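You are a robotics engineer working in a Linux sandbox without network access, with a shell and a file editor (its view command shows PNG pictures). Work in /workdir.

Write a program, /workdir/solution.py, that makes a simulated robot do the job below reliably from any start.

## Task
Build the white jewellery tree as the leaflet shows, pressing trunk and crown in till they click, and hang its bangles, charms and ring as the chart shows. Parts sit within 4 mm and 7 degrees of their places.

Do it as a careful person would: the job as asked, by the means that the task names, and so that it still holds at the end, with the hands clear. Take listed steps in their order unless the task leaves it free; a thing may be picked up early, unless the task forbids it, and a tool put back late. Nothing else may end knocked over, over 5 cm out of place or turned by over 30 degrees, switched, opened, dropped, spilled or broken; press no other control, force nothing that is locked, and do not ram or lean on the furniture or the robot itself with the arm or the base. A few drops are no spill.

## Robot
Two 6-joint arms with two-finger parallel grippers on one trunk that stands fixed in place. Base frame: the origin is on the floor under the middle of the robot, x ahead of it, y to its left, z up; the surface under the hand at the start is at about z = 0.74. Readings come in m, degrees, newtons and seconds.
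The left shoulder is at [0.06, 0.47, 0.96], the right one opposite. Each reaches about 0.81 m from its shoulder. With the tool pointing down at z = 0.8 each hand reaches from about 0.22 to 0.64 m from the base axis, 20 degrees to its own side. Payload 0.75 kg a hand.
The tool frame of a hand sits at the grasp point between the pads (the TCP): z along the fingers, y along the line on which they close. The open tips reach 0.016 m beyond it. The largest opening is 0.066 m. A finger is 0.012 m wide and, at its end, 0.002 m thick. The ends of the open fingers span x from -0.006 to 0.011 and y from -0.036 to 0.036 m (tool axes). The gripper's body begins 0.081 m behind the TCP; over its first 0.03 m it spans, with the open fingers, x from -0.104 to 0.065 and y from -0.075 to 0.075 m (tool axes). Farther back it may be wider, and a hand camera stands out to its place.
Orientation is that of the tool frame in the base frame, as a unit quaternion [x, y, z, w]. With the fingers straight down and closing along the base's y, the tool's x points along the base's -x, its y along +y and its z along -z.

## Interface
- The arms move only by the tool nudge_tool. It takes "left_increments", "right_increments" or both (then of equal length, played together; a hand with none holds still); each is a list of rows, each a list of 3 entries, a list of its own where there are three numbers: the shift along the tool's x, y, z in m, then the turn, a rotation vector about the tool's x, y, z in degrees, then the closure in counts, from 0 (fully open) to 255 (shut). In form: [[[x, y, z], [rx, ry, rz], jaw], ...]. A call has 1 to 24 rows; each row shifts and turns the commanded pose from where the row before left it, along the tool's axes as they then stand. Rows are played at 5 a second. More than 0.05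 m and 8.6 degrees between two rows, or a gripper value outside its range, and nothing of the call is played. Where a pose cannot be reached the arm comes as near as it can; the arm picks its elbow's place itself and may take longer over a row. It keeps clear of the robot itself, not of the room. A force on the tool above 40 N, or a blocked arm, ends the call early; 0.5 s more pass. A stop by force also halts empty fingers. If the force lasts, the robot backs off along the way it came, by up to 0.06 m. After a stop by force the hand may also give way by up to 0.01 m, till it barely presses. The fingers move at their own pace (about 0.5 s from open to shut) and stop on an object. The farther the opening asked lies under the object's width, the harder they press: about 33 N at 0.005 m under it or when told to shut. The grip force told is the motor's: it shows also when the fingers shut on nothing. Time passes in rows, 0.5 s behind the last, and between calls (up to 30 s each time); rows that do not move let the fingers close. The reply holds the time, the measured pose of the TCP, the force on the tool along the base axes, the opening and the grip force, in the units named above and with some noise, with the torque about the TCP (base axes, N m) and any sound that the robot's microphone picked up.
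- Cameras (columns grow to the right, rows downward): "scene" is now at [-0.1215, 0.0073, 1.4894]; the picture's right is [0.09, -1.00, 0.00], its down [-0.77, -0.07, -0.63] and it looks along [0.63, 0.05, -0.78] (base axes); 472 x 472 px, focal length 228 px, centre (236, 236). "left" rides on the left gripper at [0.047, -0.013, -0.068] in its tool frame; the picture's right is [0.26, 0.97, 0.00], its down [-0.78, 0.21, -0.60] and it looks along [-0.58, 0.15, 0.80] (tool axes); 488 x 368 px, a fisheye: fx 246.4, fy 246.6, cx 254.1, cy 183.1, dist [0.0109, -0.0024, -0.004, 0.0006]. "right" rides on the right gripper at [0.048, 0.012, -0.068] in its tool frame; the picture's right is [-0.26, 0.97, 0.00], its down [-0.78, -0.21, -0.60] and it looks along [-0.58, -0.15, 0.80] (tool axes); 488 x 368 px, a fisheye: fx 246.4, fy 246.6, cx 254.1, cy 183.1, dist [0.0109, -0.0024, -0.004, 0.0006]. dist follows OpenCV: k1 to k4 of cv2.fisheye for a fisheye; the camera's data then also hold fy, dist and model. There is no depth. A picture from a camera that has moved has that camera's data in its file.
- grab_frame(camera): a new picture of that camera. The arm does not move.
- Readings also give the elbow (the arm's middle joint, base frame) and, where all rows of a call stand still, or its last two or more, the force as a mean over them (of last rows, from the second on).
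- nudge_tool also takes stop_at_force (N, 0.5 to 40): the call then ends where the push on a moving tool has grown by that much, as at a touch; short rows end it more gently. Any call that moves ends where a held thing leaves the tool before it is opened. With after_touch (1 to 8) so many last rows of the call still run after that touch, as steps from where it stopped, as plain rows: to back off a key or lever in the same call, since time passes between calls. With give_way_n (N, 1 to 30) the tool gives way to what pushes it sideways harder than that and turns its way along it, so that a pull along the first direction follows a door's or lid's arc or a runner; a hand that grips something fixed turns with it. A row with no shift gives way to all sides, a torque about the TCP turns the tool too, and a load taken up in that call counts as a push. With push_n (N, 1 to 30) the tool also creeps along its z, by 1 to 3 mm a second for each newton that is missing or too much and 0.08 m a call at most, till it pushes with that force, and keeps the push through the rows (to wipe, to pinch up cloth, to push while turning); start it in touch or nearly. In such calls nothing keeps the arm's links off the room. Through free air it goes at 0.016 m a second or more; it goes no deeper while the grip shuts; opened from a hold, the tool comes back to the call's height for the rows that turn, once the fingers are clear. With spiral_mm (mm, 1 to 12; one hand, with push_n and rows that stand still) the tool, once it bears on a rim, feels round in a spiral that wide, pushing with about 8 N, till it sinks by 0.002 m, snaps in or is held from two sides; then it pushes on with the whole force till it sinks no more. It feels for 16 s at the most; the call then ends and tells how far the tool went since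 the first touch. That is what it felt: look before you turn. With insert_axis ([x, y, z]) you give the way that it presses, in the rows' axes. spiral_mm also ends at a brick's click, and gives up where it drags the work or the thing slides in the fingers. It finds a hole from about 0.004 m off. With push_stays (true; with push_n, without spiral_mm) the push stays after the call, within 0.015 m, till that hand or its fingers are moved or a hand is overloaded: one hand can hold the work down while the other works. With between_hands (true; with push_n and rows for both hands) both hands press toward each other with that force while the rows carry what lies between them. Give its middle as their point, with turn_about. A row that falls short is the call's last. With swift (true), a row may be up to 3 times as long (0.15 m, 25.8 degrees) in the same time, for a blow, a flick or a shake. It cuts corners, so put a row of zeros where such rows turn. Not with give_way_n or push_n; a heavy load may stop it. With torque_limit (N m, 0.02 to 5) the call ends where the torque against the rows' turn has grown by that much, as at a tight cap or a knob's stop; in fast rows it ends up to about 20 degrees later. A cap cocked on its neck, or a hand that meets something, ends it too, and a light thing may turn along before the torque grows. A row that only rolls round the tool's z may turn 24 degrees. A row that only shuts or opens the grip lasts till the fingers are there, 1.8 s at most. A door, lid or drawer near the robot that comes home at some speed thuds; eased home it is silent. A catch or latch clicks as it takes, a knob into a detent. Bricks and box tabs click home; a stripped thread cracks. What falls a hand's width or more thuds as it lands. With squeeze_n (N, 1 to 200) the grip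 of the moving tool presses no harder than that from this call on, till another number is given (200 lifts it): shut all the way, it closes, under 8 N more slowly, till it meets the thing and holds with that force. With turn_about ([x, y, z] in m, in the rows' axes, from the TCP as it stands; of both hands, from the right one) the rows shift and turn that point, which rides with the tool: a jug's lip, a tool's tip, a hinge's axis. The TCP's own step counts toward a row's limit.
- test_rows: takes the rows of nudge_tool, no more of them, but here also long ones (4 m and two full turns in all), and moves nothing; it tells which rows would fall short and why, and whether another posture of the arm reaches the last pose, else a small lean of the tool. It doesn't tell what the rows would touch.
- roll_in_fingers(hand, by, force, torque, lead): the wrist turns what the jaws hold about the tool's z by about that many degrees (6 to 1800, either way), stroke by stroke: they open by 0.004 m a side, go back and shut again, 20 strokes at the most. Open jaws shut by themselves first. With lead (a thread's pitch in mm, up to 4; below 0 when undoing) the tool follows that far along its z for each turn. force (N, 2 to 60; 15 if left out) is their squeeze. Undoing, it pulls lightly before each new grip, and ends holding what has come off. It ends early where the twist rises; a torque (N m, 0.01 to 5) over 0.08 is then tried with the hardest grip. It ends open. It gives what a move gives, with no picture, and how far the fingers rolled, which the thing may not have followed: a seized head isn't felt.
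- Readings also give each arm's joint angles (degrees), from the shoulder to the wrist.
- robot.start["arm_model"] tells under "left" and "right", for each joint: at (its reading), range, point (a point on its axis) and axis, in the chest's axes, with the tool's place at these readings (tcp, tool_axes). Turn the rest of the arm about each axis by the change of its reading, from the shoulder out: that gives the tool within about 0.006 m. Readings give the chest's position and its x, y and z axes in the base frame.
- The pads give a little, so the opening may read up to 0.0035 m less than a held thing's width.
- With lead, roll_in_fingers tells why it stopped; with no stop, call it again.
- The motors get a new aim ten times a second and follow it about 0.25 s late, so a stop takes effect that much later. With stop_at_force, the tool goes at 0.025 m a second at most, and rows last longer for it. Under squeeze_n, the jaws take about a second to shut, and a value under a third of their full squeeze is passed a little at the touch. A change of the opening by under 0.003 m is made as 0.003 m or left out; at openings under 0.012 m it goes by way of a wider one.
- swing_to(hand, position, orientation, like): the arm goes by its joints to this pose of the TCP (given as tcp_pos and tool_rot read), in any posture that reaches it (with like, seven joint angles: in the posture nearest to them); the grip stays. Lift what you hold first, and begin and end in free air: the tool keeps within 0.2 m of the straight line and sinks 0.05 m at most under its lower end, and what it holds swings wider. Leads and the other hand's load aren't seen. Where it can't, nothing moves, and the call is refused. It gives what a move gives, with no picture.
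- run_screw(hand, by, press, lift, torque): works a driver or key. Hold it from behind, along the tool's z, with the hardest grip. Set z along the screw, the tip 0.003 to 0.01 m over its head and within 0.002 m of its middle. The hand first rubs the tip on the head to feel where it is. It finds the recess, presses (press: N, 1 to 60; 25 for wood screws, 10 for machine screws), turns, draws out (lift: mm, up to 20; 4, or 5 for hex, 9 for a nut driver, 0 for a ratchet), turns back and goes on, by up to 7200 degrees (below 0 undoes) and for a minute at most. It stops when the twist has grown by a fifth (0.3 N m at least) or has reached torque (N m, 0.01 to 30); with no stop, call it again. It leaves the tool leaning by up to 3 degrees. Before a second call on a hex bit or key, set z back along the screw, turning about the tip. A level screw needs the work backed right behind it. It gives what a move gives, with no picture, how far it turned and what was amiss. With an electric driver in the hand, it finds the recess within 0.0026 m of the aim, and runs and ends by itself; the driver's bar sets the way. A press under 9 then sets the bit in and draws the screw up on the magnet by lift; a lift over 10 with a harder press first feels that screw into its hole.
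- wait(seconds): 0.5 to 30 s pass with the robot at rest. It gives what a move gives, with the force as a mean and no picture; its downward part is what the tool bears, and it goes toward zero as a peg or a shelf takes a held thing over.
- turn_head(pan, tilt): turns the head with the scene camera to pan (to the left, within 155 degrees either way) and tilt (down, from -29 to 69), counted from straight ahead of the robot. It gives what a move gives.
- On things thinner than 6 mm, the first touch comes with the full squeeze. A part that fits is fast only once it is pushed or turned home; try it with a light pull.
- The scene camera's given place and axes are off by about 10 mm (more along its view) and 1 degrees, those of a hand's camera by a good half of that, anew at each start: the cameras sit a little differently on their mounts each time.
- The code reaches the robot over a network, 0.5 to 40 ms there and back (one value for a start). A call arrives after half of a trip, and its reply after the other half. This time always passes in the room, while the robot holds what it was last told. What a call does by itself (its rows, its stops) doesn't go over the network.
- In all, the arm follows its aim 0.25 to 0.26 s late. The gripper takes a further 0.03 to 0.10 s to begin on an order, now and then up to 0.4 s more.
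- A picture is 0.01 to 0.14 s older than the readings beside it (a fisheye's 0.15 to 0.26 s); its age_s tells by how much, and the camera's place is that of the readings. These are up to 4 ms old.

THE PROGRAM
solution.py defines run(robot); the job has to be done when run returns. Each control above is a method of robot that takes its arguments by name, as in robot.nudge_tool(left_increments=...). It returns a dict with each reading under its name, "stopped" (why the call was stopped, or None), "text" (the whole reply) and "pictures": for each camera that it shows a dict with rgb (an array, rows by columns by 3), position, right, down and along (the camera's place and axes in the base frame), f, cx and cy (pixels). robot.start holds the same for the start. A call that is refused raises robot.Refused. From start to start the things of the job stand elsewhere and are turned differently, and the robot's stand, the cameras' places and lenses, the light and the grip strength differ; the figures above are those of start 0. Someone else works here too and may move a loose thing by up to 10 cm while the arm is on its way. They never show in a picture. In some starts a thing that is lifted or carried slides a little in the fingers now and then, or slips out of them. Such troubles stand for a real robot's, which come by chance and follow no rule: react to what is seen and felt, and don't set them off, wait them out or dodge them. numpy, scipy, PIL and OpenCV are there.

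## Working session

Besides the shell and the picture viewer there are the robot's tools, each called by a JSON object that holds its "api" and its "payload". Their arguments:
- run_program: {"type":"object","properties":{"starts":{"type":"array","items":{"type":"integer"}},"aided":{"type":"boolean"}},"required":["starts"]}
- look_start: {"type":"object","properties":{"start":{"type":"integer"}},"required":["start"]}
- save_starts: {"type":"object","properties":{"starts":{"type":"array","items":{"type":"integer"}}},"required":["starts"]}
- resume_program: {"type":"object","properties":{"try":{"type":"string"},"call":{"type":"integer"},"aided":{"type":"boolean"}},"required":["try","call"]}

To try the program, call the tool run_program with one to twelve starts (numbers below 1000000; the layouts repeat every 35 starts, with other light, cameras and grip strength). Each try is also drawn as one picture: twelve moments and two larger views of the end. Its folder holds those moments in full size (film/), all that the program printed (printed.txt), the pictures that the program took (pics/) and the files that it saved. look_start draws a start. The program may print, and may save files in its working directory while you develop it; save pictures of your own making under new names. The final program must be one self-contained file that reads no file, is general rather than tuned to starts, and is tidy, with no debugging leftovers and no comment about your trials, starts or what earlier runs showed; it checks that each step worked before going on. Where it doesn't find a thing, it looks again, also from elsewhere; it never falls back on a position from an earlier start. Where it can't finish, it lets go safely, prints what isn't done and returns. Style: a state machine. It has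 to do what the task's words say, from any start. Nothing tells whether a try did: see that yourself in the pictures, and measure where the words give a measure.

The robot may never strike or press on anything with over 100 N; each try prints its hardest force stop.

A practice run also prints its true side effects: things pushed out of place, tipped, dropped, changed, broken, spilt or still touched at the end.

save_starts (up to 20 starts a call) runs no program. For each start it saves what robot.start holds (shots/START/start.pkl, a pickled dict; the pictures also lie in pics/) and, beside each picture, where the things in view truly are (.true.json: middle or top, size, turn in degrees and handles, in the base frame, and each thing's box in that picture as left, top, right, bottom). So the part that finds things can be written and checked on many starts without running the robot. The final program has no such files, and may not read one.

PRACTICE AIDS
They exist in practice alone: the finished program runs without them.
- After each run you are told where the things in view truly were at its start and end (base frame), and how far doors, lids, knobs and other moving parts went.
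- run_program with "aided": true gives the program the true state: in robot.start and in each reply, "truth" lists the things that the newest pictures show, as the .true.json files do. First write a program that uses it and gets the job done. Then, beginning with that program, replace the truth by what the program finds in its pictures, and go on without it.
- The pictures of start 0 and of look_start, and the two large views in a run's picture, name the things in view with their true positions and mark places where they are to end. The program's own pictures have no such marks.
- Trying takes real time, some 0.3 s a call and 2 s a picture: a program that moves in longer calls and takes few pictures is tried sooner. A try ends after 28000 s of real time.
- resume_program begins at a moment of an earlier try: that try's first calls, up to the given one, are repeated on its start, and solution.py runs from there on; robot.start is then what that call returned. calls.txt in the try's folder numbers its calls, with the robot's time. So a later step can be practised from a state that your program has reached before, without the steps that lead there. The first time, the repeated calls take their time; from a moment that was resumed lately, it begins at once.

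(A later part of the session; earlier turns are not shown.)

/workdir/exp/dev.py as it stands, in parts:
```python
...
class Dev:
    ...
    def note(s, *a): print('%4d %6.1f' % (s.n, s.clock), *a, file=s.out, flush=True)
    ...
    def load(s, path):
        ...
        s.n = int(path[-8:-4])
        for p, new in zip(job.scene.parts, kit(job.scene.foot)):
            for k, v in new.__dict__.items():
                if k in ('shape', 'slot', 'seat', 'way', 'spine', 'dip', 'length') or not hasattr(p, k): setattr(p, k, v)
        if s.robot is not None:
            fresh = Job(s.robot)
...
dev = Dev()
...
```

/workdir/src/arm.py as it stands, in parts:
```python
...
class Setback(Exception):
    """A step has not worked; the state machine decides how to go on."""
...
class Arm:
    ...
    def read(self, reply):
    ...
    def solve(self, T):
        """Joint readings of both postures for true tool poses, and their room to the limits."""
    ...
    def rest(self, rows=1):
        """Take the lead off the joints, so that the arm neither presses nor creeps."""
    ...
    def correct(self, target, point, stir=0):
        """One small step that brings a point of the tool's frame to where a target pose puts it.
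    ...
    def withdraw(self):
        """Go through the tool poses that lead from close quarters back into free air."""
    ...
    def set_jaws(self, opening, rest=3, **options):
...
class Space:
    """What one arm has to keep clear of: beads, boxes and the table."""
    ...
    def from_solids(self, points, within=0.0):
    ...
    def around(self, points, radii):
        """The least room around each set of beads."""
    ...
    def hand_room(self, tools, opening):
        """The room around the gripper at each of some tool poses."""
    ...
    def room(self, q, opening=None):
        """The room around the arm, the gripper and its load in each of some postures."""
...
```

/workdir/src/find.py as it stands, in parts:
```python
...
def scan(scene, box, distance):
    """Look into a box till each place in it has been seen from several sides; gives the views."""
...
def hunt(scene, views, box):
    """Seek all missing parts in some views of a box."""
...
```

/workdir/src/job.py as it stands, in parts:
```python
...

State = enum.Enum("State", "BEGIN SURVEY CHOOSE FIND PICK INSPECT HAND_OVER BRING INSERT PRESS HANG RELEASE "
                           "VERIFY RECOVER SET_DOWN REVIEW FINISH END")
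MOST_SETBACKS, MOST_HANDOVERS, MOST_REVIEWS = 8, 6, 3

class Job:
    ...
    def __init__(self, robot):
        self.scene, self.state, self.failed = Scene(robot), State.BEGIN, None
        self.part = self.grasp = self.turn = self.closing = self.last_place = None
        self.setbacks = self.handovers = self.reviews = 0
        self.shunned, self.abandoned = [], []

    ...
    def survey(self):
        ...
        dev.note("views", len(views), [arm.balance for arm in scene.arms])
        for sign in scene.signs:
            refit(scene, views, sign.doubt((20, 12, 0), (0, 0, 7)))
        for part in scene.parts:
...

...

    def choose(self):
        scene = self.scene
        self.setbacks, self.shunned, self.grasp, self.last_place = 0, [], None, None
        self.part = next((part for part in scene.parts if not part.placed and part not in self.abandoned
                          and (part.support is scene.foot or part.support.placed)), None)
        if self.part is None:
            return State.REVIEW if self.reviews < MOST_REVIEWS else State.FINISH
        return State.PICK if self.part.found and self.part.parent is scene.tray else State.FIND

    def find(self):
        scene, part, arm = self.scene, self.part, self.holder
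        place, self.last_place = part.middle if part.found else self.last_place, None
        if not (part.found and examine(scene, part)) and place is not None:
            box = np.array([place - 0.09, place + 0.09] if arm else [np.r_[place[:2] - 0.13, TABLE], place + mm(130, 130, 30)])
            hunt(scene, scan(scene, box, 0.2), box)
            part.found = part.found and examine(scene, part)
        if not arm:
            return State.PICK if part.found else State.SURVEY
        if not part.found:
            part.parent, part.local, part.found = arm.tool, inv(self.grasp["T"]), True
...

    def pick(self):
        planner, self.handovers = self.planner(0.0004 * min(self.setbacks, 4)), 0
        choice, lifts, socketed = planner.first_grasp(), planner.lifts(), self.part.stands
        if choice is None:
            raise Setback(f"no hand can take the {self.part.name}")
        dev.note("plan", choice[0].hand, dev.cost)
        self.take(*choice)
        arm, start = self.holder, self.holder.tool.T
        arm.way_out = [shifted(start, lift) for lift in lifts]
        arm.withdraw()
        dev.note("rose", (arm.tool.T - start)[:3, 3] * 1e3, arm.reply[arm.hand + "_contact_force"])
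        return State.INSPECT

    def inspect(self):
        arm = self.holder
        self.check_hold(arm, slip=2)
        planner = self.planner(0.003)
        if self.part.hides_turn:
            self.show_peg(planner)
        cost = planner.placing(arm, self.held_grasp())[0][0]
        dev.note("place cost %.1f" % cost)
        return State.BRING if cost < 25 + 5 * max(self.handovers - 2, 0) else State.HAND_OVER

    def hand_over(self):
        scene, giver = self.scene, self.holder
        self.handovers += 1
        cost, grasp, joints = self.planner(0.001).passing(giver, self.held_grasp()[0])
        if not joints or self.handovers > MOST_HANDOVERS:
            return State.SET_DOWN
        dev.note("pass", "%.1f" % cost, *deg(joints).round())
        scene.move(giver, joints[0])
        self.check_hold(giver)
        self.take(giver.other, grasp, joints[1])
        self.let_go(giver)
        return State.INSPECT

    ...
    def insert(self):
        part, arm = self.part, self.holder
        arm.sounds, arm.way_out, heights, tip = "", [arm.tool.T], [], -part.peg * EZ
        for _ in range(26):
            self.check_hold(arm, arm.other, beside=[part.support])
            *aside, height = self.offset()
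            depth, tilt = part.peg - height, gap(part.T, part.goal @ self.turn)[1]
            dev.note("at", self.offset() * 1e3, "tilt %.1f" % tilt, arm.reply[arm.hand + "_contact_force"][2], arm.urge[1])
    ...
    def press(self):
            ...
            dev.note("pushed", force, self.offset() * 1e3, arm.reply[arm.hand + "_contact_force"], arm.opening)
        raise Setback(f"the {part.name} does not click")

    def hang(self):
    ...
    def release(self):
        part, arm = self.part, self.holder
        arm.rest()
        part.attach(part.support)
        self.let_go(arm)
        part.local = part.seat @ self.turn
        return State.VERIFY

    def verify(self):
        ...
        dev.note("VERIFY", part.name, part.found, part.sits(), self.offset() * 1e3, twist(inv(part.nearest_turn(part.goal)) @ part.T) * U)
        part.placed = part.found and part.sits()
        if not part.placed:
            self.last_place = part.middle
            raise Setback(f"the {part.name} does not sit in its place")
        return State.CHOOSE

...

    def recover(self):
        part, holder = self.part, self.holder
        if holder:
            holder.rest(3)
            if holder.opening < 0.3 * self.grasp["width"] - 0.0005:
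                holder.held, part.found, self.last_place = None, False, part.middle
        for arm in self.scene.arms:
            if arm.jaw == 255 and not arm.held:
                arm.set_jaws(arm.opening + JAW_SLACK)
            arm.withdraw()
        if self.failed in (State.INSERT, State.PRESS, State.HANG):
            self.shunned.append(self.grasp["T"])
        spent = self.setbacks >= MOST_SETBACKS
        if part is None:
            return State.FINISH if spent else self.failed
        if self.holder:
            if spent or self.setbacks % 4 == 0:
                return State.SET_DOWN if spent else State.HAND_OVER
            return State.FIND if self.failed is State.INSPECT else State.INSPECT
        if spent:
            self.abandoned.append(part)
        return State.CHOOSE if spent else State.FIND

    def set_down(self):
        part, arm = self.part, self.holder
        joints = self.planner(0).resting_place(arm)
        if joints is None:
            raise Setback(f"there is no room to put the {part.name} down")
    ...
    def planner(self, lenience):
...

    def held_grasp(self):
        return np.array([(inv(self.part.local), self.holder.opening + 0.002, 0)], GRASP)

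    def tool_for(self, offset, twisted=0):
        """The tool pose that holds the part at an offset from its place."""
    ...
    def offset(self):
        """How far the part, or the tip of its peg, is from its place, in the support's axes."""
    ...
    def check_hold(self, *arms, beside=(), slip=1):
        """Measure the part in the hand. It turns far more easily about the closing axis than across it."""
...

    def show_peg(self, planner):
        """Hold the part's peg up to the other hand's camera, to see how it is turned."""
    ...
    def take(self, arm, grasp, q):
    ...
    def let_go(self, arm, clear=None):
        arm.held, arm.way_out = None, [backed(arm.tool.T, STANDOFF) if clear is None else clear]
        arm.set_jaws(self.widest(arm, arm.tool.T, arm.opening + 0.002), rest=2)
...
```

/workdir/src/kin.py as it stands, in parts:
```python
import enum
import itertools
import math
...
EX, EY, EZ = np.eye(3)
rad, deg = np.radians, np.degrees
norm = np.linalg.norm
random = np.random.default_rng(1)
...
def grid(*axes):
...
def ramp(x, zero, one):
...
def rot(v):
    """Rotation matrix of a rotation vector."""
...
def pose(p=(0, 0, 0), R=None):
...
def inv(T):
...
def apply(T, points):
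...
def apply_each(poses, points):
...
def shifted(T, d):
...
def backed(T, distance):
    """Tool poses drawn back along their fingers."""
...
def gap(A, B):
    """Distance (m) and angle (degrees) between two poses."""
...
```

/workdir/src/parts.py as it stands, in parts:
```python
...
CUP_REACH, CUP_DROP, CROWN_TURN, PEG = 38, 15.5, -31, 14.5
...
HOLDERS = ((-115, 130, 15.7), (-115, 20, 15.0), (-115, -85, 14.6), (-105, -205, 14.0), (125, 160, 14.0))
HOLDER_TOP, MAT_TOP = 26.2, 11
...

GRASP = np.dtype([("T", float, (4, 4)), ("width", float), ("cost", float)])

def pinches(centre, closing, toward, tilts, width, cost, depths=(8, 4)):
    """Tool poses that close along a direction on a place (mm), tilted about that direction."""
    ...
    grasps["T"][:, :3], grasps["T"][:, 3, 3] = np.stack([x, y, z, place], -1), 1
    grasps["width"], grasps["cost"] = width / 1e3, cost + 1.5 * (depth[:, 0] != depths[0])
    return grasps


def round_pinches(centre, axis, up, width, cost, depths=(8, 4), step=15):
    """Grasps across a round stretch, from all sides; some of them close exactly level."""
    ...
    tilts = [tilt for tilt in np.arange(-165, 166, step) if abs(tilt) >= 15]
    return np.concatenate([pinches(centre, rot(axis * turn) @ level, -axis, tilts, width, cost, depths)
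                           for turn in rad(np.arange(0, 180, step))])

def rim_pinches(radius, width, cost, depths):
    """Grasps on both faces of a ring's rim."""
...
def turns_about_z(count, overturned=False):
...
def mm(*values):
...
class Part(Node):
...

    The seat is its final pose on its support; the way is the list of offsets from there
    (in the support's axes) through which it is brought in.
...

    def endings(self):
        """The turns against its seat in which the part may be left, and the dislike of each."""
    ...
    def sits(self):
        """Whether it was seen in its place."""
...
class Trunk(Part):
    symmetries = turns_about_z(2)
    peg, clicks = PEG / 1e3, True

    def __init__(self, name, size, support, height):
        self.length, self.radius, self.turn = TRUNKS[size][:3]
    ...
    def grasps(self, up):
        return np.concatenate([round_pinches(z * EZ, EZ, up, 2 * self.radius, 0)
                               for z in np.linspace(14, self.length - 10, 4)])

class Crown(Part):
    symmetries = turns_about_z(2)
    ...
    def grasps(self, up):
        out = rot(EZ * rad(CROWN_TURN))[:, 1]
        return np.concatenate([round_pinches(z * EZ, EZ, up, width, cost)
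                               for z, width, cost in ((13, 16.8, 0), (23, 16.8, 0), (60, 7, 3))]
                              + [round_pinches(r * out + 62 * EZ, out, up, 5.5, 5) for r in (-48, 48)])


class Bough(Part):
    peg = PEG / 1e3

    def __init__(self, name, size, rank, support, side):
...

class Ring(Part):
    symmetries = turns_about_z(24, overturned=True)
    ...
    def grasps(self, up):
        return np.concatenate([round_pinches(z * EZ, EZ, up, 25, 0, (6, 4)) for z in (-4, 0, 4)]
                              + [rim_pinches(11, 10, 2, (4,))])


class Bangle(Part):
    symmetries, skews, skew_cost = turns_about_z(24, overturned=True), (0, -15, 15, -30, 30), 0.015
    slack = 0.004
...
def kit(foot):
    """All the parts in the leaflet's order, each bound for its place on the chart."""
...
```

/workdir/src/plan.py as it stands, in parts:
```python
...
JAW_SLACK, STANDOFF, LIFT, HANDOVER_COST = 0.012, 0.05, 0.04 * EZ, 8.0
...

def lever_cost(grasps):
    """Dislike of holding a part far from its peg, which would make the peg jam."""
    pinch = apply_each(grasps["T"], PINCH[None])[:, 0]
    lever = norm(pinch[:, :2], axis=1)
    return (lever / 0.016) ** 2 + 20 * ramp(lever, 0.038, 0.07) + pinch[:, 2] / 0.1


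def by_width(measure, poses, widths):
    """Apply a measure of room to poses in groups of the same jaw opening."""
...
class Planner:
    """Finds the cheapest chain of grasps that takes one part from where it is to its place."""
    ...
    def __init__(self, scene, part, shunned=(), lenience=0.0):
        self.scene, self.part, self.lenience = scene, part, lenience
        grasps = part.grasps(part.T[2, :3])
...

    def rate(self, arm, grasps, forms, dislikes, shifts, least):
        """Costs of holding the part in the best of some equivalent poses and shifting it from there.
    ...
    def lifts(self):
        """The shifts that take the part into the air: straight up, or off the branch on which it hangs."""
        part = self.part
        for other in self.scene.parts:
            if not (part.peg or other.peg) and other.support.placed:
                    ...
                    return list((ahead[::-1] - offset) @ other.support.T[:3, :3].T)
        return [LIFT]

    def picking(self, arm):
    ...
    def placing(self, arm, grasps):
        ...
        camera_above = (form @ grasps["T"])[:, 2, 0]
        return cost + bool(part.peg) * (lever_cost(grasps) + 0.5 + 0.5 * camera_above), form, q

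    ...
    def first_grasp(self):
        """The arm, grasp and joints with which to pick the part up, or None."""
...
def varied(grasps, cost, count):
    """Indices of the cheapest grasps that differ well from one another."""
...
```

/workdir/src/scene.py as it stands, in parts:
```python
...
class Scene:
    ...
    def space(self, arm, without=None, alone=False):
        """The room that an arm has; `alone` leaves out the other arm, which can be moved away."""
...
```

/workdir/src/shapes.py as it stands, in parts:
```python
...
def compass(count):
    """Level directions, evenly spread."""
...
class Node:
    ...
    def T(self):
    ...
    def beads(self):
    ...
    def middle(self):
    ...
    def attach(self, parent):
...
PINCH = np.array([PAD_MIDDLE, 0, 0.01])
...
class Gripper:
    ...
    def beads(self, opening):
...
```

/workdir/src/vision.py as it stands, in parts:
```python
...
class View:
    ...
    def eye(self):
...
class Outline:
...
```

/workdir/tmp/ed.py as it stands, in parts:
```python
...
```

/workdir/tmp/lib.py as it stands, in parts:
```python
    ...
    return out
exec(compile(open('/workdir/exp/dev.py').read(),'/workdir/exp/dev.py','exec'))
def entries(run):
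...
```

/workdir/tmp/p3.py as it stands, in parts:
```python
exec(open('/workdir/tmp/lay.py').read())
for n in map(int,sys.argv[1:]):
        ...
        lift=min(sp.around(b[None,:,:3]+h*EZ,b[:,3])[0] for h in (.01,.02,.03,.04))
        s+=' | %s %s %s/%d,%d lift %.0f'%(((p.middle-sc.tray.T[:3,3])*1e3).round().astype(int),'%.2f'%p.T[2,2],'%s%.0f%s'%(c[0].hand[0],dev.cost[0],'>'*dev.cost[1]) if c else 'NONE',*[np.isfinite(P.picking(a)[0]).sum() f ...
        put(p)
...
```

View /workdir/tmp/a.png

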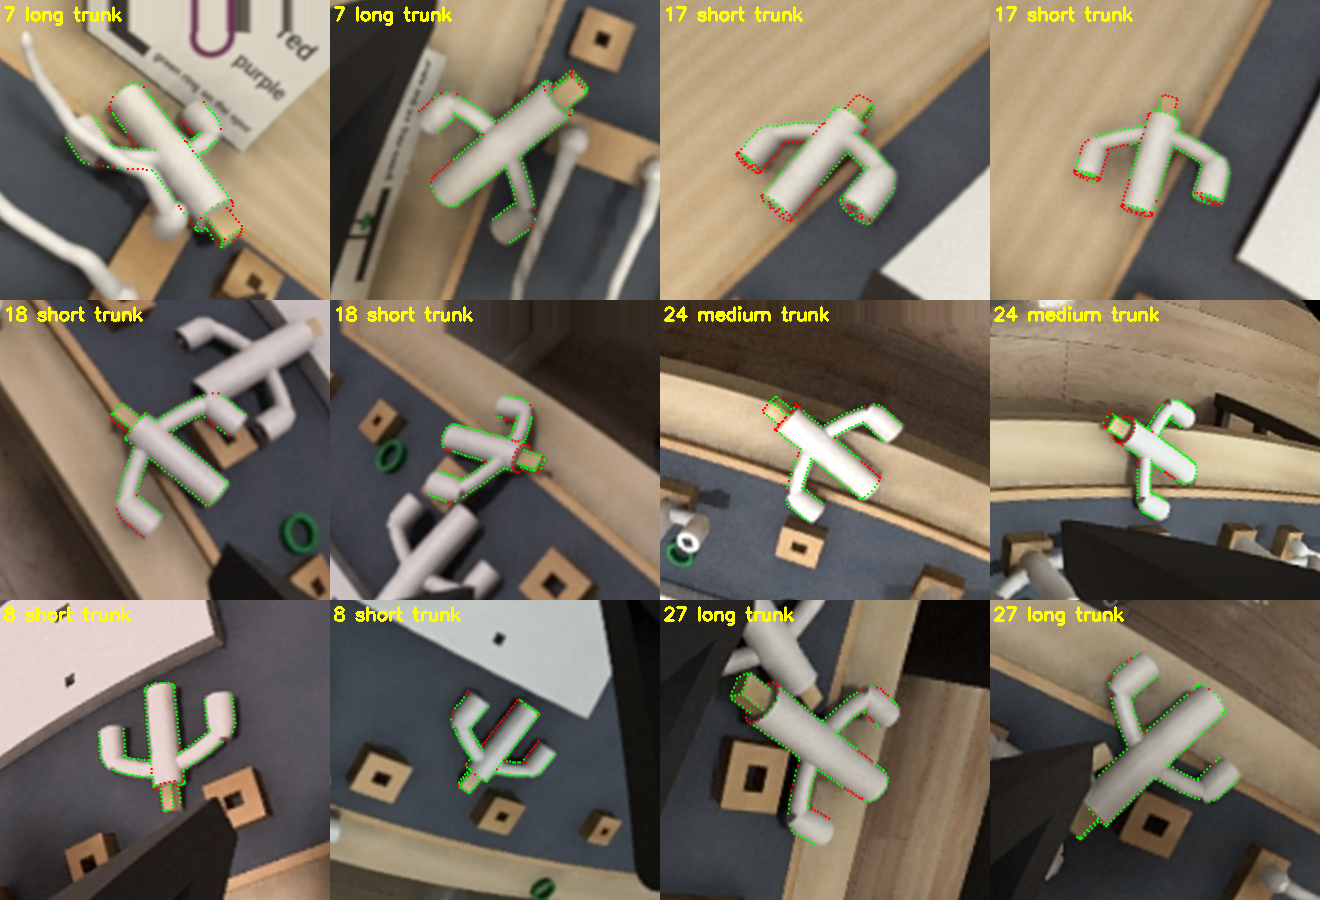

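```bash
cd /workdir && export OMP_NUM_THREADS=1 OPENBLAS_NUM_THREADS=1; cat > tmp/p5.py <<'E'
exec(open('/workdir/tmp/lay.py').read())
for n,k in ((8,2),(18,2)):
    sc=layout(n)
    for p in sc.parts[:k]: put(p)
    p=sc.parts[k];G=p.grasps(p.T[2,:3]);a=sc.arms[1];tools=p.T@G['T'];q,room=a.solve(tools)
    ok=(room.max(1)>0)&(tools[:,2,2]<-.75)&(abs(tools[:,2,1])<.1);G=G[ok];tools=tools[ok]
    own=Space(a,p.shape.beads+[0,0,2.,0],[]);A=Planner.ALOFT;w=G['width'][0]
    sp=sc.space(a,p,alone=True)
    r0=own.hand_room(A@G['T'],w);r1=own.hand_room(A@G['T'],w+JAW_SLACK);r2=sp.hand_room(tools,w+JAW_SLACK)
    print(n,p.T.round(3)[:3])
    h=a.gripper.beads(w+JAW_SLACK)
    for i in np.argsort(-np.minimum(r1,r2))[:12]:
        d=sp.from_solids(apply(tools[i],h[:,:3]))-h[:,3]
        print((apply(G['T'][i],PINCH)*1e3).round(),tools[i,:3,2].round(2),G['cost'][i],'shut %.1f open %.1f env %.1f'%(r0[i]*1e3,r1[i]*1e3,r2[i]*1e3),(h[d.argmin(),:3]*1e3).round())
E
python3 tmp/p5.py; sed -n 14,66p src/shapes.py
```

```text
8 [[ 0.05 -0.15  0.99  0.46]
 [ 0.39 -0.91 -0.16  0.  ]
 [ 0.92  0.39  0.01  0.76]]
[ 1.  1. 49.] [ 0.5  -0.08 -0.86] 1.5 shut 0.5 open 3.7 env 3.6 [-3. 18. 16.]
[ 1.  1. 37.] [ 0.5  -0.08 -0.86] 1.5 shut 0.2 open 2.1 env 3.4 [  9. -18.  16.]
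[ 1.  1. 37.] [ 0.5  -0.08 -0.86] 1.5 shut -0.1 open 0.8 env 3.5 [-3. 18. 16.]
[-2. -1. 39.] [ 0.5  -0.08 -0.86] 0.0 shut 0.3 open 0.9 env -0.0 [  9. -18.  16.]
[-2. -1. 39.] [ 0.5  -0.08 -0.86] 0.0 shut 0.3 open -0.5 env 0.1 [-3. 18. 16.]
[ 1.  1. 25.] [ 0.5  -0.08 -0.86] 1.5 shut -2.6 open -3.7 env 3.2 [  9. -18.  16.]
[-2. -1. 27.] [ 0.5  -0.08 -0.86] 0.0 shut -3.4 open -4.5 env -0.2 [  9. -18.  16.]
[ 1.  1. 25.] [ 0.5  -0.08 -0.86] 1.5 shut -4.0 open -4.9 env 3.3 [-3. 18. 16.]
[ 1.  1. 13.] [ 0.5  -0.08 -0.86] 1.5 shut -6.3 open -5.4 env 2.5 [-9. 25. -2.]
[ 1.  1. 13.] [ 0.5  -0.08 -0.86] 1.5 shut -6.3 open -5.4 env 3.1 [  9. -18.  16.]
[-2. -1. 15.] [ 0.5  -0.08 -0.86] 0.0 shut -6.8 open -5.4 env -0.2 [-3. 18. 16.]
[-2. -1. 15.] [ 0.5  -0.08 -0.86] 0.0 shut -6.8 open -5.4 env -0.3 [  9. -18.  16.]
18 [[ 0.    0.96  0.29  0.35]
 [-0.07  0.29 -0.95  0.1 ]
 [-1.   -0.02  0.07  0.76]]
[ 2.  0. 37.] [-0.06  0.18 -0.98] 0.0 shut 0.6 open -0.6 env -0.8 [ -6. -22.   7.]
[-1. -0. 38.] [-0.06  0.18 -0.98] 1.5 shut 0.2 open 1.0 env -0.9 [-3. 18. 16.]
[-1. -0. 38.] [-0.06  0.18 -0.98] 1.5 shut 0.2 open 1.0 env -0.9 [  9. -18.  16.]
[-1. -0. 51.] [-0.13  0.42 -0.9 ] 1.5 shut -0.1 open 3.9 env -1.0 [ 9. 18. 16.]
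[-1. -0. 27.] [-0.13  0.42 -0.9 ] 1.5 shut -0.2 open -1.0 env 1.6 [  4. -22.   4.]
[-1. -0. 51.] [-0.13  0.42 -0.9 ] 1.5 shut 0.1 open 3.9 env -1.0 [ -3. -18.  16.]
[-1. -0. 39.] [-0.2   0.63 -0.75] 1.5 shut -0.3 open 2.2 env -1.1 [ 11. -16.   7.]
[-1. -0. 39.] [-0.13  0.42 -0.9 ] 1.5 shut -0.1 open 1.4 env -1.1 [ 11. -16.   7.]
[-1. -0. 50.] [-0.06  0.18 -0.98] 1.5 shut 0.4 open 2.3 env -1.1 [ 9. 18. 16.]
[-1. -0. 50.] [-0.06  0.18 -0.98] 1.5 shut 0.4 open 2.3 env -1.2 [ -3. -18.  16.]
[ 2.  0. 37.] [-0.13  0.42 -0.9 ] 0.0 shut 0.3 open -0.2 env -1.2 [  4. -22.   4.]
[-1. -0. 27.] [-0.2   0.63 -0.75] 1.5 shut -0.5 open -1.3 env 0.3 [  4. -22.   4.]
    """

    def __init__(self, material=WHITE, spacing=2.5):
        self.material, self.spacing = material, spacing
        self.samples = np.zeros((0, 16))
        self.rods = np.zeros((0, 9))
        self.boxes = np.zeros((0, 6))
        self.beads = np.zeros((0, 4))

    def _sample(self, places, tangent, spacing, out=0, face=0, radius=0, material=None, rim=False):
        rows = np.zeros((len(places), 16))
        rows[:, 0:3], rows[:, 3:6], rows[:, 6:9], rows[:, 9:12] = places / 1e3, tangent, out, face
        rows[:, 12], rows[:, 13], rows[:, 15] = radius / 1e3, spacing / 1e3, rim
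        rows[:, 14] = self.material if material is None else material
        self.samples = np.vstack([self.samples, rows])

    def _along(self, a, b):
        n = max(2, int(min(norm(b - a) / self.spacing + 0.437, 60)))
        return (np.arange(n) + 0.5) / n, norm(b - a) / n

    def fill(self, places, radii):
        self.beads = np.vstack([self.beads, np.c_[places, radii * np.ones(len(places))] / 1e3])

    def line(self, a, b, out, face=0, material=None, rim=False):
        a, b = np.array(a, float), np.array(b, float)
        s, spacing = self._along(a, b)
        self._sample(a + s[:, None] * (b - a), unit(b - a), spacing, out, face, material=material, rim=rim)

    def circle(self, centre, radius, face=0, outward=1, rim=False, count=20):
        """A circle about z; with outward -1 it is the mouth of a bore."""
        out = compass(count)
        self._sample(centre + radius * out, cross(EZ, out), 2 * np.pi * radius / count,
                     outward * out, face, rim=rim)

    def rod(self, a, b, ra, rb=None, flat_ends=False):
        a, b, rb = np.array(a, float), np.array(b, float), ra if rb is None else rb
        self.rods = np.vstack([self.rods, np.r_[a, b, ra, rb, 0] / 1e3])
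        s, spacing = self._along(a, b)
        for side in (1, -1):
            self._sample(a + s[:, None] * (b - a), unit(b - a), spacing, radius=side * (ra + s * (rb - ra)))
        inset = min(0.5, 0.6 * ra / norm(b - a)) if flat_ends else 0
        s = np.linspace(inset, 1 - inset, 2 + int(norm(b - a) / max(ra, 4)))
        self.fill(a + s[:, None] * (b - a), ra + s * (rb - ra))

    def drum(self, low, high, ra, rb):
        """An upright rod with flat ends."""
        self.rod(low * EZ, high * EZ, ra, rb, flat_ends=True)
        self.circle(low * EZ, ra)
        self.circle(high * EZ, rb)

    def ball(self, centre, radius):
        turn = np.arange(6)[:, None] * 2.4
        height = (np.arange(6)[:, None] + 0.5) / 6
```

```bash
cd /workdir && cp -r src tmp/src_ctx6 && cat > tmp/e1.py <<'E'
exec(open('/workdir/tmp/ed.py').read())
sub('parts',
'GRASP = np.dtype([("T", float, (4, 4)), ("width", float), ("cost", float)])',
'''# The tool's pose in the part's frame, and the middle and the axis of the stretch that is pinched.
GRASP = np.dtype([("T", float, (4, 4)), ("width", float), ("cost", float), ("centre", float, 3), ("axis", float, 3)])''',
'''cost + 1.5 * (depth[:, 0] != depths[0])
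''','''cost + 1.5 * (depth[:, 0] != depths[0])
    grasps["centre"] = np.divide(centre, 1e3)
''',
('''    return np.concatenate([pinches(centre, rot(axis * turn) @ level''','def rim_pinches'),
'''    grasps = np.concatenate([pinches(centre, rot(axis * turn) @ level, -axis, tilts, width, cost, depths)
                             for turn in rad(np.arange(0, 180, step))])
    grasps["axis"] = axis
    return grasps


def jiggled(grasps, count):
    """Many grasps near each given one: tilted a little, and turned about and shifted along a round stretch."""
    grasps = np.repeat(grasps, count)
    T, (tilt, turn, shift) = grasps["T"], random.uniform(-1, 1, (3, len(grasps), 1))
    R = (Rotation.from_rotvec(rad(8) * turn * grasps["axis"]) * Rotation.from_rotvec(rad(9) * tilt * T[:, :3, 1])).as_matrix()
    T[:, :3] = R @ shifted(T, -grasps["centre"])[:, :3]
    T[:, :3, 3] += grasps["centre"] + 0.003 * shift * grasps["axis"]
    return grasps


''',
('''    The seat is its final pose''','    def endings'),
'''    The seat is its pose on its support, at home or at a stopover on the tray; the way is the
    list of offsets from there (in the support's axes) through which it is brought in.
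    """

    symmetries, skews, skew_cost = turns_about_z(1), (0,), 0
    peg, has_catch, hides_turn, slack = 0.0, False, False, 0.001

    def __init__(self, name, shape, slot, support, seat, way):
        super().__init__(np.eye(4), shape)
        self.name, self.slot, self.way = name, slot, np.array(way)
        self.support, self.seat = self.home = support, seat
        self.found = self.placed = False
        self.times_given_up = 0

    @property
    def goal(self):
        return self.support.T @ self.seat

    @property
    def homeward(self):
        return self.support is self.home[0]

    @property
    def clicks(self):
        return self.has_catch and self.homeward

    def stopovers(self):
        """Poses on the tray in which it can wait for its turn."""
        return [self.slot] * bool(self.peg)

''',
('''    peg, clicks = PEG / 1e3, True

    def __init__(self, name, size''','(self, name, size, support, height)'),'''    peg, has_catch = PEG / 1e3, True

    def __init__''',
'    peg, clicks = PEG / 1e3, True','    peg, has_catch = PEG / 1e3, True',
('''        return np.concatenate([round_pinches(z * EZ, EZ, up, 2 * self.radius, 0)''','class Crown'),
'''        out = CUP_REACH * rot(EZ * rad(self.turn))[:, 1]
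        return np.concatenate([round_pinches(z * EZ, EZ, up, 2 * self.radius, 0) for z in np.linspace(14, self.length - 9, 4)]
                              + [round_pinches(z * EZ, EZ, up, 2 * self.radius, 3, (4,)) for z in (4, self.length - 4)]
                              + [round_pinches(side * out + (self.length - CUP_DROP - 8) * EZ, EZ, up, 16.2, 2, (4,))
                                 for side in (1, -1)])


''',
('''        return np.concatenate([round_pinches(z * EZ, EZ, up, width, cost)
                               for z, width, cost in ((4, 23, 3)''','class Ring'),
'''        return np.concatenate([round_pinches(z * EZ, EZ, up, width, cost)
                               for z, width, cost in ((4, 23, 3), (15, 13.4, 1), (22, 13, 0), (29, 12.5, 0), (37, 10, 2))])

    def stopovers(self):
        return [pose(mm(x, y, HOLDER_TOP)) for x, y, _ in HOLDERS]


''',
'''                              + [rim_pinches(11, 10, 2, (4,))])
''','''                              + [rim_pinches(11, 10, 2, (4,))])

    def stopovers(self):
        return [pose(place / 1e3) for place in grid((-125, -90, -55), range(-270, 140, 40), [MAT_TOP + 1])]
''')
sub('plan',
('''        self.scene, self.part, self.lenience = scene''','    def rate'),
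'''        self.scene, self.part, self.shunned, self.lenience, self.known = scene, part, shunned, lenience, {}

    @functools.cached_property
    def grasps(self):
        """The part's grasps, and for one that is not held, more around those that have the most room."""
        grasps = [self.fitting(self.part.grasps(self.part.T[2, :3]))]
        for arm in self.scene.arms if not any(arm.held for arm in self.scene.arms) else ():
            grasps.append(self.roomiest(arm, self.fitting(jiggled(self.roomiest(arm, grasps[0], 30), 30)), 12))
        return np.concatenate(grasps)

    def fitting(self, grasps):
        """Those of some grasps for which the part's own shape leaves room."""
        own = Space(self.scene.arms[0], self.part.shape.beads + [0, 0, 2.0, 0], [])
        grasps = grasps[by_width(own.hand_room, self.ALOFT @ grasps["T"], grasps["width"]) > -0.0015]
        room = np.min([by_width(own.hand_room, backed(self.ALOFT @ grasps["T"], back), grasps["width"] + JAW_SLACK)
                       for back in (0, 0.025)], 0)
        grasps["cost"] += 2 * ramp(room, 0.0055, 0.002)
        for T in self.shunned:
            grasps["cost"] += 4 * ramp(norm(grasps["T"][:, :3, 2] - T[:3, 2], axis=1), 0.5, 0.1)
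        return grasps[room > 0.002]

    def roomiest(self, arm, grasps, count):
        tools = self.part.T @ grasps["T"]
        reach = arm.solve(tools)[1].max(1)
        grasps, tools, reach = (each[reach > -0.03] for each in (grasps, tools, reach))
        room = by_width(self.scene.space(arm, self.part, alone=True).hand_room, tools, grasps["width"] + JAW_SLACK)
        return grasps[np.argsort(0.0004 * grasps["cost"] - np.minimum(room, 0.2 * reach))[:count]]

''',
('''        """The shifts that take the part into the air''','        for other in self.scene.parts'),
'''        """The shifts that take the part into the air: up, out from under things, or off the branch on which it hangs."""
        part = self.part
''',
'''        return [LIFT]
''','''        ways = [[LIFT]] + [[0.007 * EZ, 0.009 * EZ + aside, LIFT + aside] for aside in np.kron([[0.015], [0.035]], compass(12))]
        space, beads, steps = self.scene.space(self.scene.arms[0], part, alone=True), part.beads, np.linspace(0.25, 1, 4)[:, None]
        paths = [np.vstack([a + steps * (b - a) for a, b in itertools.pairwise([0 * LIFT] + way)]) for way in ways]
        costs = [ramp(space.around(path[path[:, 2] > 0.006, None] + beads[:, :3], beads[:, 3]), 0.003, -0.006).max()
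                 + 3 * norm(path[-1, :2]) for path in paths]
        return ways[0 if part.stands or part.parent else np.argmin(costs)]

    def shut_in_by(self, piece):
        """Whether a piece, once in its place, would leave the part only a few of its ways to be picked up."""
        counts, kept = [], (piece.parent, piece.local)
        for piece.parent, piece.local in (kept, piece.home):
            counts.append(sum(np.isfinite(self.picking(arm)[0]).sum() for arm in self.scene.arms))
        piece.parent, piece.local = kept
        return counts[1] < min(0.8 * counts[0], 40)

    def divert(self):
        """Bind the part for the handiest free stopover; says whether there is one."""
        scene, part, options = self.scene, self.part, []
        space, beads = scene.space(scene.arms[0], part, alone=True), part.shape.beads
        beads, picks = beads[beads[:, 2] >= 0], [(arm, self.picking(arm)[0] + self.grasps["cost"]) for arm in scene.arms]
        picks = [(arm, cost, varied(self.grasps, cost, 12)) for arm, cost in picks]
        part.support = scene.tray
        for part.seat in part.stopovers():
            room = space.around(apply(part.goal, beads[:, :3]) + 0.012 * EZ, beads[:, 3])
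            costs = [(cost[best] + self.placing(arm, self.grasps[best])[0]).min() for arm, cost, best in picks if best]
            if room > 0.008 and norm(space.beads[:, :3] - part.goal[:3, 3], axis=1).min() > 0.03:
                options.append((min(costs + [20]) + 10 * part.seat[0, 3] + 5 * abs(part.seat[1, 3]), part.seat))
        part.support, part.seat = (scene.tray, min(options, key=lambda option: option[0])[1]) if options else part.home
        self.known = {}
        return bool(options)
''',
'''(lever_cost(grasps) + 0.5 + 0.5 * camera_above)''','''((1 + 4 * part.clicks) * lever_cost(grasps) + 0.5 + 0.5 * camera_above)''',
'''    pinch = apply_each(grasps["T"], PINCH[None])[:, 0]
    lever = norm(pinch[:, :2], axis=1)
    return (lever / 0.016) ** 2 + 20 * ramp(lever, 0.038, 0.07) + pinch[:, 2] / 0.1''',
'''    pinch = apply_each(grasps["T"], PINCH[None])[:, 0]
    lever = norm(pinch[:, :2], axis=1) * (1 + pressed)
    return (lever / 0.016) ** 2 + 20 * ramp(lever, 0.038, 0.07) + pinch[:, 2] / 0.1''',
'def lever_cost(grasps):','def lever_cost(grasps, pressed=False):',
'(1 + 4 * part.clicks) * lever_cost(grasps)','lever_cost(grasps, part.clicks)')
sub('kin','import itertools','import functools\nimport itertools')
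s=open('/workdir/exp/dev.py').read()
s=s.replace("""        for p, new in zip(job.scene.parts, kit(job.scene.foot)):
""","""        for p, new in zip(job.scene.parts, kit(job.scene.foot)):
            p.home = (p.home[0] if hasattr(p, 'home') else p.support), new.seat
            if not p.homeward: new.seat = p.seat
""")
open('/workdir/exp/dev.py','w').write(s)
E
python3 tmp/e1.py; export OMP_NUM_THREADS=1 OPENBLAS_NUM_THREADS=1; sed -i "s|lift=min(.*|lift=P.lifts()[-1][:2]*1e3|; s|lift %.0f'|lift %s %.0fs'|; s|,lift\*1e3)|,lift.round(),time.time()-t)|" tmp/p3.py; (python3 tmp/p3.py 27 18 4 8 > tmp/o1.txt 2>&1 &) ; python3 tmp/p3.py 7 17 24 28; sleep 20; cat tmp/o1.txt
```

```text
7  | [158 238  25] -0.27 l18>/2,0 lift [0. 0.] 3s | [-156   13   26] 0.44 l4/114,74 lift [0. 0.] 3s | [-115  -85   47] 1.00 r2/327,848 lift [0. 0.] 5s | [-166 -223   23] -0.26 r5/15,305 lift [0. 0.] 4s
17  | [-29 161  38] 0.01 l11>/225,58 lift [0. 0.] 5s | [-166   93   20] -0.23 l3/106,51 lift [0. 0.] 4s | [171  69  15] 0.12 l20>/17,0 lift [0. 0.] 3s | [-132 -154   22] 0.05 r6/36,120 lift [0. 0.] 4s
24  | [-115  130   73] 1.00 r2/547,465 lift [0. 0.] 5s | [-190   17   10] 0.01 r6/27,46 lift [0. 0.] 4s | [-115  -85   47] 1.00 r2/114,786 lift [0. 0.] 5s | [-105 -205   91] 1.00 r4/0,346 lift [0. 0.] 3s
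28  | [-60 157  27] -0.10 l12>/136,32 lift [0. 0.] 4s | [-184   -8   16] 0.21 l4/100,132 lift [0. 0.] 4s | [-107 -422    9] 0.01 r3/0,75 lift [0. 0.] 3s | [  85 -414   12] 0.04 r4/0,52 lift [0. 0.] 2s
27  | [-152  111   23] -0.10 l14>/77,24 lift [0. 0.] 5s | [-101   60   26] 0.14 l2/113,21 lift [0. 0.] 4s | [-115  -85   47] 1.00 l2/506,550 lift [0. 0.] 5s | [-105 -205   91] 1.00 r6/78,290 lift [0. 0.] 4s
18  | [-68  50  30] -0.18 l7/102,27 lift [15.  0.] 4s | [-188  286   14] 0.22 l3/79,0 lift [0. 0.] 3s | [-152   31   22] 0.07 r15>/32,17 lift [0. 0.] 5s | [-105 -205   91] 1.00 l4/84,320 lift [0. 0.] 4s
4  | [-154  118   24] 0.24 l8/60,6 lift [0. 0.] 3s | [-151   31   27] -0.31 l5/113,84 lift [0. 0.] 4s | [-144 -123   21] 0.00 r2/65,134 lift [0. 0.] 4s | [  19 -408   14] 0.09 r18>/0,69 lift [0. 0.] 3s
8  | [ -5 170  31] 0.19 l13>/100,0 lift [0. 0.] 3s | [-174   66   15] 0.12 l3/128,76 lift [0. 0.] 3s | [-70 -51  21] 0.01 r9/21,24 lift [0. 0.] 2s | [ -40 -446   12] 0.05 r16>/0,132 lift [0. 0.] 3s
```

```bash
cd /workdir && cat > tmp/e2.py <<'E'
exec(open('/workdir/tmp/ed.py').read())
sub('job',
'"BEGIN SURVEY CHOOSE FIND PICK INSPECT HAND_OVER BRING INSERT PRESS HANG RELEASE "\n                           "VERIFY',
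'"BEGIN SURVEY CHOOSE FIND PICK DRAW INSPECT HAND_OVER BRING INSERT PRESS HANG "\n                           "RELEASE VERIFY',
'self.closing = self.last_place = None','self.closing = self.last_place = self.mouth = None',
'self.shunned, self.abandoned = [], []','self.shunned, self.early = [], False',
'MOST_SETBACKS, MOST_HANDOVERS, MOST_REVIEWS = 8, 6, 3','MOST_SETBACKS, MOST_HANDOVERS, MOST_REVIEWS, MOST_ROUNDS = 8, 6, 3, 3',
'''        for sign in scene.signs:
            refit''','''        if self.part:
            rebase(scene, views)
        for sign in scene.signs:
            refit''',
('    def choose(self):','    def find(self):'),
'''    def choose(self):
        """Take the next part in the leaflet's order, but first move aside any that it would shut in."""
        scene = self.scene
        self.setbacks, self.shunned, self.grasp, self.last_place = 0, [], None, None
        waiting = [part for part in scene.parts if not part.placed and part.times_given_up < MOST_ROUNDS]
        for part in waiting:
            part.support, part.seat = part.home
        due = min((part for part in waiting if part.support is scene.foot or part.support.placed),
                  key=lambda part: part.times_given_up, default=None)
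        shut_in = (part for part in waiting if due and due.peg and part is not due and part.found and not part.parent
                   and not part.times_given_up and part.middle[0] > scene.foot.T[0, 3] - 0.08
                   and Planner(scene, part).shut_in_by(due))
        self.part = next(shut_in, due)
        self.early = self.part is not due
        if self.part is None:
            return State.REVIEW if self.reviews < MOST_REVIEWS else State.FINISH
        return State.PICK if self.part.found and self.part.parent is scene.tray else State.FIND

''',
'''            hunt(scene, scan(scene, box, 0.2), box)
''','''            views = scan(scene, box, 0.2)
            hunt(scene, views, box)
''',
('    def pick(self):','    def inspect(self):'),
'''    def pick(self):
        part, planner, self.handovers = self.part, self.planner(0.0004 * min(self.setbacks, 4)), 0
        part.support, part.seat = part.home
        choice = None if self.early else planner.first_grasp()
        if choice is None and planner.divert():
            choice = planner.first_grasp()
        if choice is None:
            self.setbacks += 2
            raise Setback(f"no hand can take the {part.name}")
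        dev.note("plan", choice[0].hand, dev.cost, "home" if part.homeward else part.seat[:3, 3] * 1e3)
        lifts, mouth = planner.lifts(), part.T[2, 3] if part.stands else None
        self.take(*choice)
        self.holder.way_out, self.mouth = [shifted(self.holder.tool.T, lift) for lift in lifts], mouth
        return State.DRAW

    def draw(self):
        """Bring the held part into free air. A peg is eased out of its socket, where it would jam."""
        part, arm = self.part, self.holder
        start, tip, balks = arm.tool.T, apply(part.local, -part.peg * EZ), 0
        while self.mouth and (height := apply(arm.tool.T, tip)[2]) < self.mouth + 0.001:
            if balks > 8:
                part.attach(None)
                self.let_go(arm)
                raise Setback(f"the {part.name} does not come out")
            aim = shifted(start, (height - apply(start, tip)[2] + 0.004) * EZ)
            arm.correct(aim, tip, min(0.0005 * balks, 0.0015))
            balks += apply(arm.tool.T, tip)[2] < height + 0.001
            dev.note("drawn", (apply(arm.tool.T, tip) - apply(start, tip)) * 1e3, "%.1f" % gap(start, arm.tool.T)[1], arm.reply[arm.hand + "_contact_force"])
        self.mouth = None
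        arm.withdraw()
        dev.note("rose", (arm.tool.T - start)[:3, 3] * 1e3, arm.reply[arm.hand + "_contact_force"])
        return State.INSPECT

''',
'''        if not joints or self.handovers > MOST_HANDOVERS:
            return State.SET_DOWN
''','''        if not joints or self.handovers > MOST_HANDOVERS:
            self.handovers = MOST_HANDOVERS - 2
            return State.INSPECT if self.part.homeward and self.planner(0.003).divert() else State.SET_DOWN
''',
'''        arm.sounds, arm.way_out, heights, tip = "", [arm.tool.T], [], -part.peg * EZ
        for _ in range(26):
            self.check_hold(arm, arm.other, beside=[part.support])
''','''        arm.sounds, arm.way_out, heights, tip = "", [arm.tool.T], [], -part.peg * EZ
        self.mouth = part.goal[2, 3]
        for _ in range(26):
            self.check_approach()
''',
'''        raise Setback(f"the {part.name} does not click")
''','''        arm.rest()
        self.check_approach()
        if self.offset()[2] > 0.0008:
            raise Setback(f"the {part.name} does not click")
        return State.RELEASE
''',
'''            self.check_hold(arm, arm.other, beside=[part.support])
            dev.note("at", self.offset() * 1e3)''','''            self.check_approach()
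            dev.note("at", self.offset() * 1e3)''',
'''        part.placed = part.found and part.sits()
        if not part.placed:
            self.last_place = part.middle
            raise Setback(f"the {part.name} does not sit in its place")
''','''        if not (part.found and part.sits()):
            self.last_place = part.middle
            raise Setback(f"the {part.name} does not sit in its place")
        part.placed = part.homeward
        part.times_given_up += not (part.homeward or self.early)
''',
('    def recover(self):','    def set_down(self):'),
'''    def recover(self):
        scene, part, holder = self.scene, self.part, self.holder
        if holder:
            holder.rest(3)
            if holder.opening < 0.3 * self.grasp["width"] - 0.0005:
                holder.held, part.found, self.last_place, self.mouth = None, False, part.middle, None
        if self.failed in (State.DRAW, State.INSERT, State.PRESS, State.HANG):
            self.shunned.append(self.grasp["T"])
        if self.holder and self.mouth:
            self.draw()
        for arm in scene.arms:
            if arm.jaw == 255 and not arm.held:
                arm.set_jaws(arm.opening + JAW_SLACK)
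            arm.withdraw()
        spent = self.setbacks >= MOST_SETBACKS
        if part is None:
            return State.FINISH if spent else self.failed
        if scene.misfits > 2:
            rebase(scene, scan(scene, scene.foot.T[:3, 3] + [mm(-150, -120, -30), mm(50, 120, 0)], 0.26))
        if self.holder:
            if spent or self.setbacks % 4 == 0:
                return State.SET_DOWN if spent else State.HAND_OVER
            return State.FIND if self.failed is State.INSPECT else State.INSPECT
        part.times_given_up += spent
        return State.CHOOSE if spent else State.FIND

''',
'                self.abandoned.append(part)\n        return State.CHOOSE if amiss','                part.times_given_up = MOST_ROUNDS\n        return State.CHOOSE if amiss',
'self.holder.opening + 0.002, 0)], GRASP)','self.holder.opening + 0.002, 0, 0, 0)], GRASP)',
'''    def show_peg(self''','''    def check_approach(self):
        """Measure the held part against its support, with both cameras."""
        support = self.part.support
        self.check_hold(self.holder, self.holder.other, beside=[support] * self.part.homeward)

    def show_peg(self''',
'''        arm.held, arm.way_out = None, [backed''','''        self.mouth = None
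        arm.held, arm.way_out = None, [backed''')
sub('job','''            views = scan(scene, box, 0.2)
            hunt(scene, views, box)
''','''            hunt(scene, scan(scene, box, 0.2), box)
''')
sub('plan',
('''        beads, picks = beads[beads[:, 2] >= 0]''','        part.support = scene.tray'),
'''        beads, holds = beads[beads[:, 2] >= 0], []
        for arm in scene.arms:
            if arm.held is part:
                holds.append((arm, present_grasp(arm), 0))
            elif not arm.other.held:
                cost = self.picking(arm)[0] + self.grasps["cost"]
                best = varied(self.grasps, cost, 12)
                holds += [(arm, self.grasps[best], cost[best])] * bool(best)
''',
'[(cost[best] + self.placing(arm, self.grasps[best])[0]).min() for arm, cost, best in picks if best]','[(cost + self.placing(arm, grasps)[0]).min() for arm, grasps, cost in holds]',
'''def by_width''','''def present_grasp(arm):
    return np.array([(inv(arm.held.local), arm.opening + 0.002, 0, 0, 0)], GRASP)


def by_width''')
s=open('/workdir/src/job.py').read()
i=s.index('    def held_grasp');j=s.index('    def tool_for');s=s[:i]+s[j:]
s=s.replace('(giver, self.held_grasp()','(giver, present_grasp(giver)').replace('self.held_grasp()','present_grasp(arm)')
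open('/workdir/src/job.py','w').write(s)
E
python3 tmp/e2.py; for r in 020_start24 020_start28 018_start13; do grep -h "locate camera" runs/$r*/out.txt | awk -v r=$r '{w=$10; s=$8; if(w>100){n++; if(s<0.3){b++; l=l" "$1}}} END{print r,n,b,substr(l,1,400)}'; done; grep -n "def fit" -A42 src/vision.py; grep -n "def agreement" -A16 src/vision.py;  grep -n "def sees" -A8 src/vision.py
```

```text
020_start24 86 19  268 270 272 274 276 278 284 286 288 294 305 314 319 321 323 326 328 333 340
020_start28 552 7  87 112 119 140 591 598 1179
018_start13 273 1  482
206:def fit(pairs, free, occluders, reaches, start=None, noise=0.7):
207-    """Move the free nodes till the outlines of (view, body) pairs lie on edges.
208-
209-    Each node's pose and covariance at the call are its prior; the first may start a
210-    step away from there. Gives the outlines at the end and the nodes' joint covariance.
211-    """
212-    priors = [inv(node.local if node.expected is None else inv(node.parent.T) @ node.expected) for node in free]
213-    if start is not None:
214-        free[0].local = free[0].local @ untwist(start)
215-    stiffness = np.zeros((6 * len(free),) * 2)
216-    for k, node in enumerate(free):
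217-        stiffness[6 * k:6 * k + 6, 6 * k:6 * k + 6] = np.linalg.inv(node.cov)
218-    outlines, normal = [], stiffness
219-    for reach in reaches:
220-        outlines = [o.find_edges(reach) for o in (Outline(v, b, occluders) for v, b in pairs) if len(o.uv)]
221-        if not outlines:
222-            break
223-        J = np.vstack([np.hstack([o.slopes(node) for node in free]) for o in outlines])
224-        offset, merit = np.vstack([o.offset for o in outlines]), np.vstack([o.merit for o in outlines])
225-        weight = np.concatenate([o.weight for o in outlines])
226-        pull = stiffness @ np.concatenate([twist(p @ node.local) for p, node in zip(priors, free)])
227-        step = np.zeros(6 * len(free))
228-        for spread in np.geomspace(reach / 2, max(0.5, reach / 6), 8):
229-            aim, trust = assign(offset, merit, J @ step, spread)
230-            w = weight * trust / max(noise, 0.7 * spread) ** 2
231-            normal = (J.T * w) @ J + stiffness
232-            step = np.linalg.solve(normal, J.T @ (w * aim) - pull)
233-        for k, node in enumerate(free):
234-            node.local = node.local @ untwist(step[6 * k:])
235-        for o, moved in zip(outlines, np.split(J @ step, np.cumsum([len(o.uv) for o in outlines]))):
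236-            o.offset -= moved[:, None]
237-            o.uv = o.uv + moved[:, None] * o.normal
238-    return outlines, np.linalg.inv(normal)
239-
240-
241-def agreement(outlines, body=None, view=None):
242-    """The share of the outlines that edges bear out, and their weight."""
243-    chosen = [o for o in outlines if body in (None, o.body) and view in (None, o.view)]
244-    total = sum(o.weight.sum() for o in chosen)
245-    return sum((o.weight * o.support()).sum() for o in chosen) / (total + 1e-6), total
246-
247-
248-def filling(outlines, body=None):
241:def agreement(outlines, body=None, view=None):
242-    """The share of the outlines that edges bear out, and their weight."""
243-    chosen = [o for o in outlines if body in (None, o.body) and view in (None, o.view)]
244-    total = sum(o.weight.sum() for o in chosen)
245-    return sum((o.weight * o.support()).sum() for o in chosen) / (total + 1e-6), total
246-
247-
248-def filling(outlines, body=None):
249-    """The share of the outlines that have the right colour on their inner side."""
250-    chosen = [o for o in outlines if body in (None, o.body)]
251-    return sum(o.weight @ o.filled for o in chosen) / (sum(o.weight.sum() for o in chosen) + 1e-6)
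252-
253-
254-def direction_bins(normal):
255-    return np.rint(np.arctan2(normal[..., 1], normal[..., 0]) * 8 / np.pi).astype(np.intp) % 8
256-
257-
110:    def sees(self, points, farthest):
111-        distance = norm(points - self.eye, axis=-1)
112-        return self.shows(self.project(points), distance) & (distance < farthest)
113-
114-    def oriented(self, blur):
115-        """Nearness to an edge, for each of eight directions of its normal."""
116-        if blur not in self._oriented:
117-            level = np.log(self.rgb + 25)
118-            gx, gy = cv2.Sobel(level, -1, 1, 0) / 8, cv2.Sobel(level, -1, 0, 1) / 8
```

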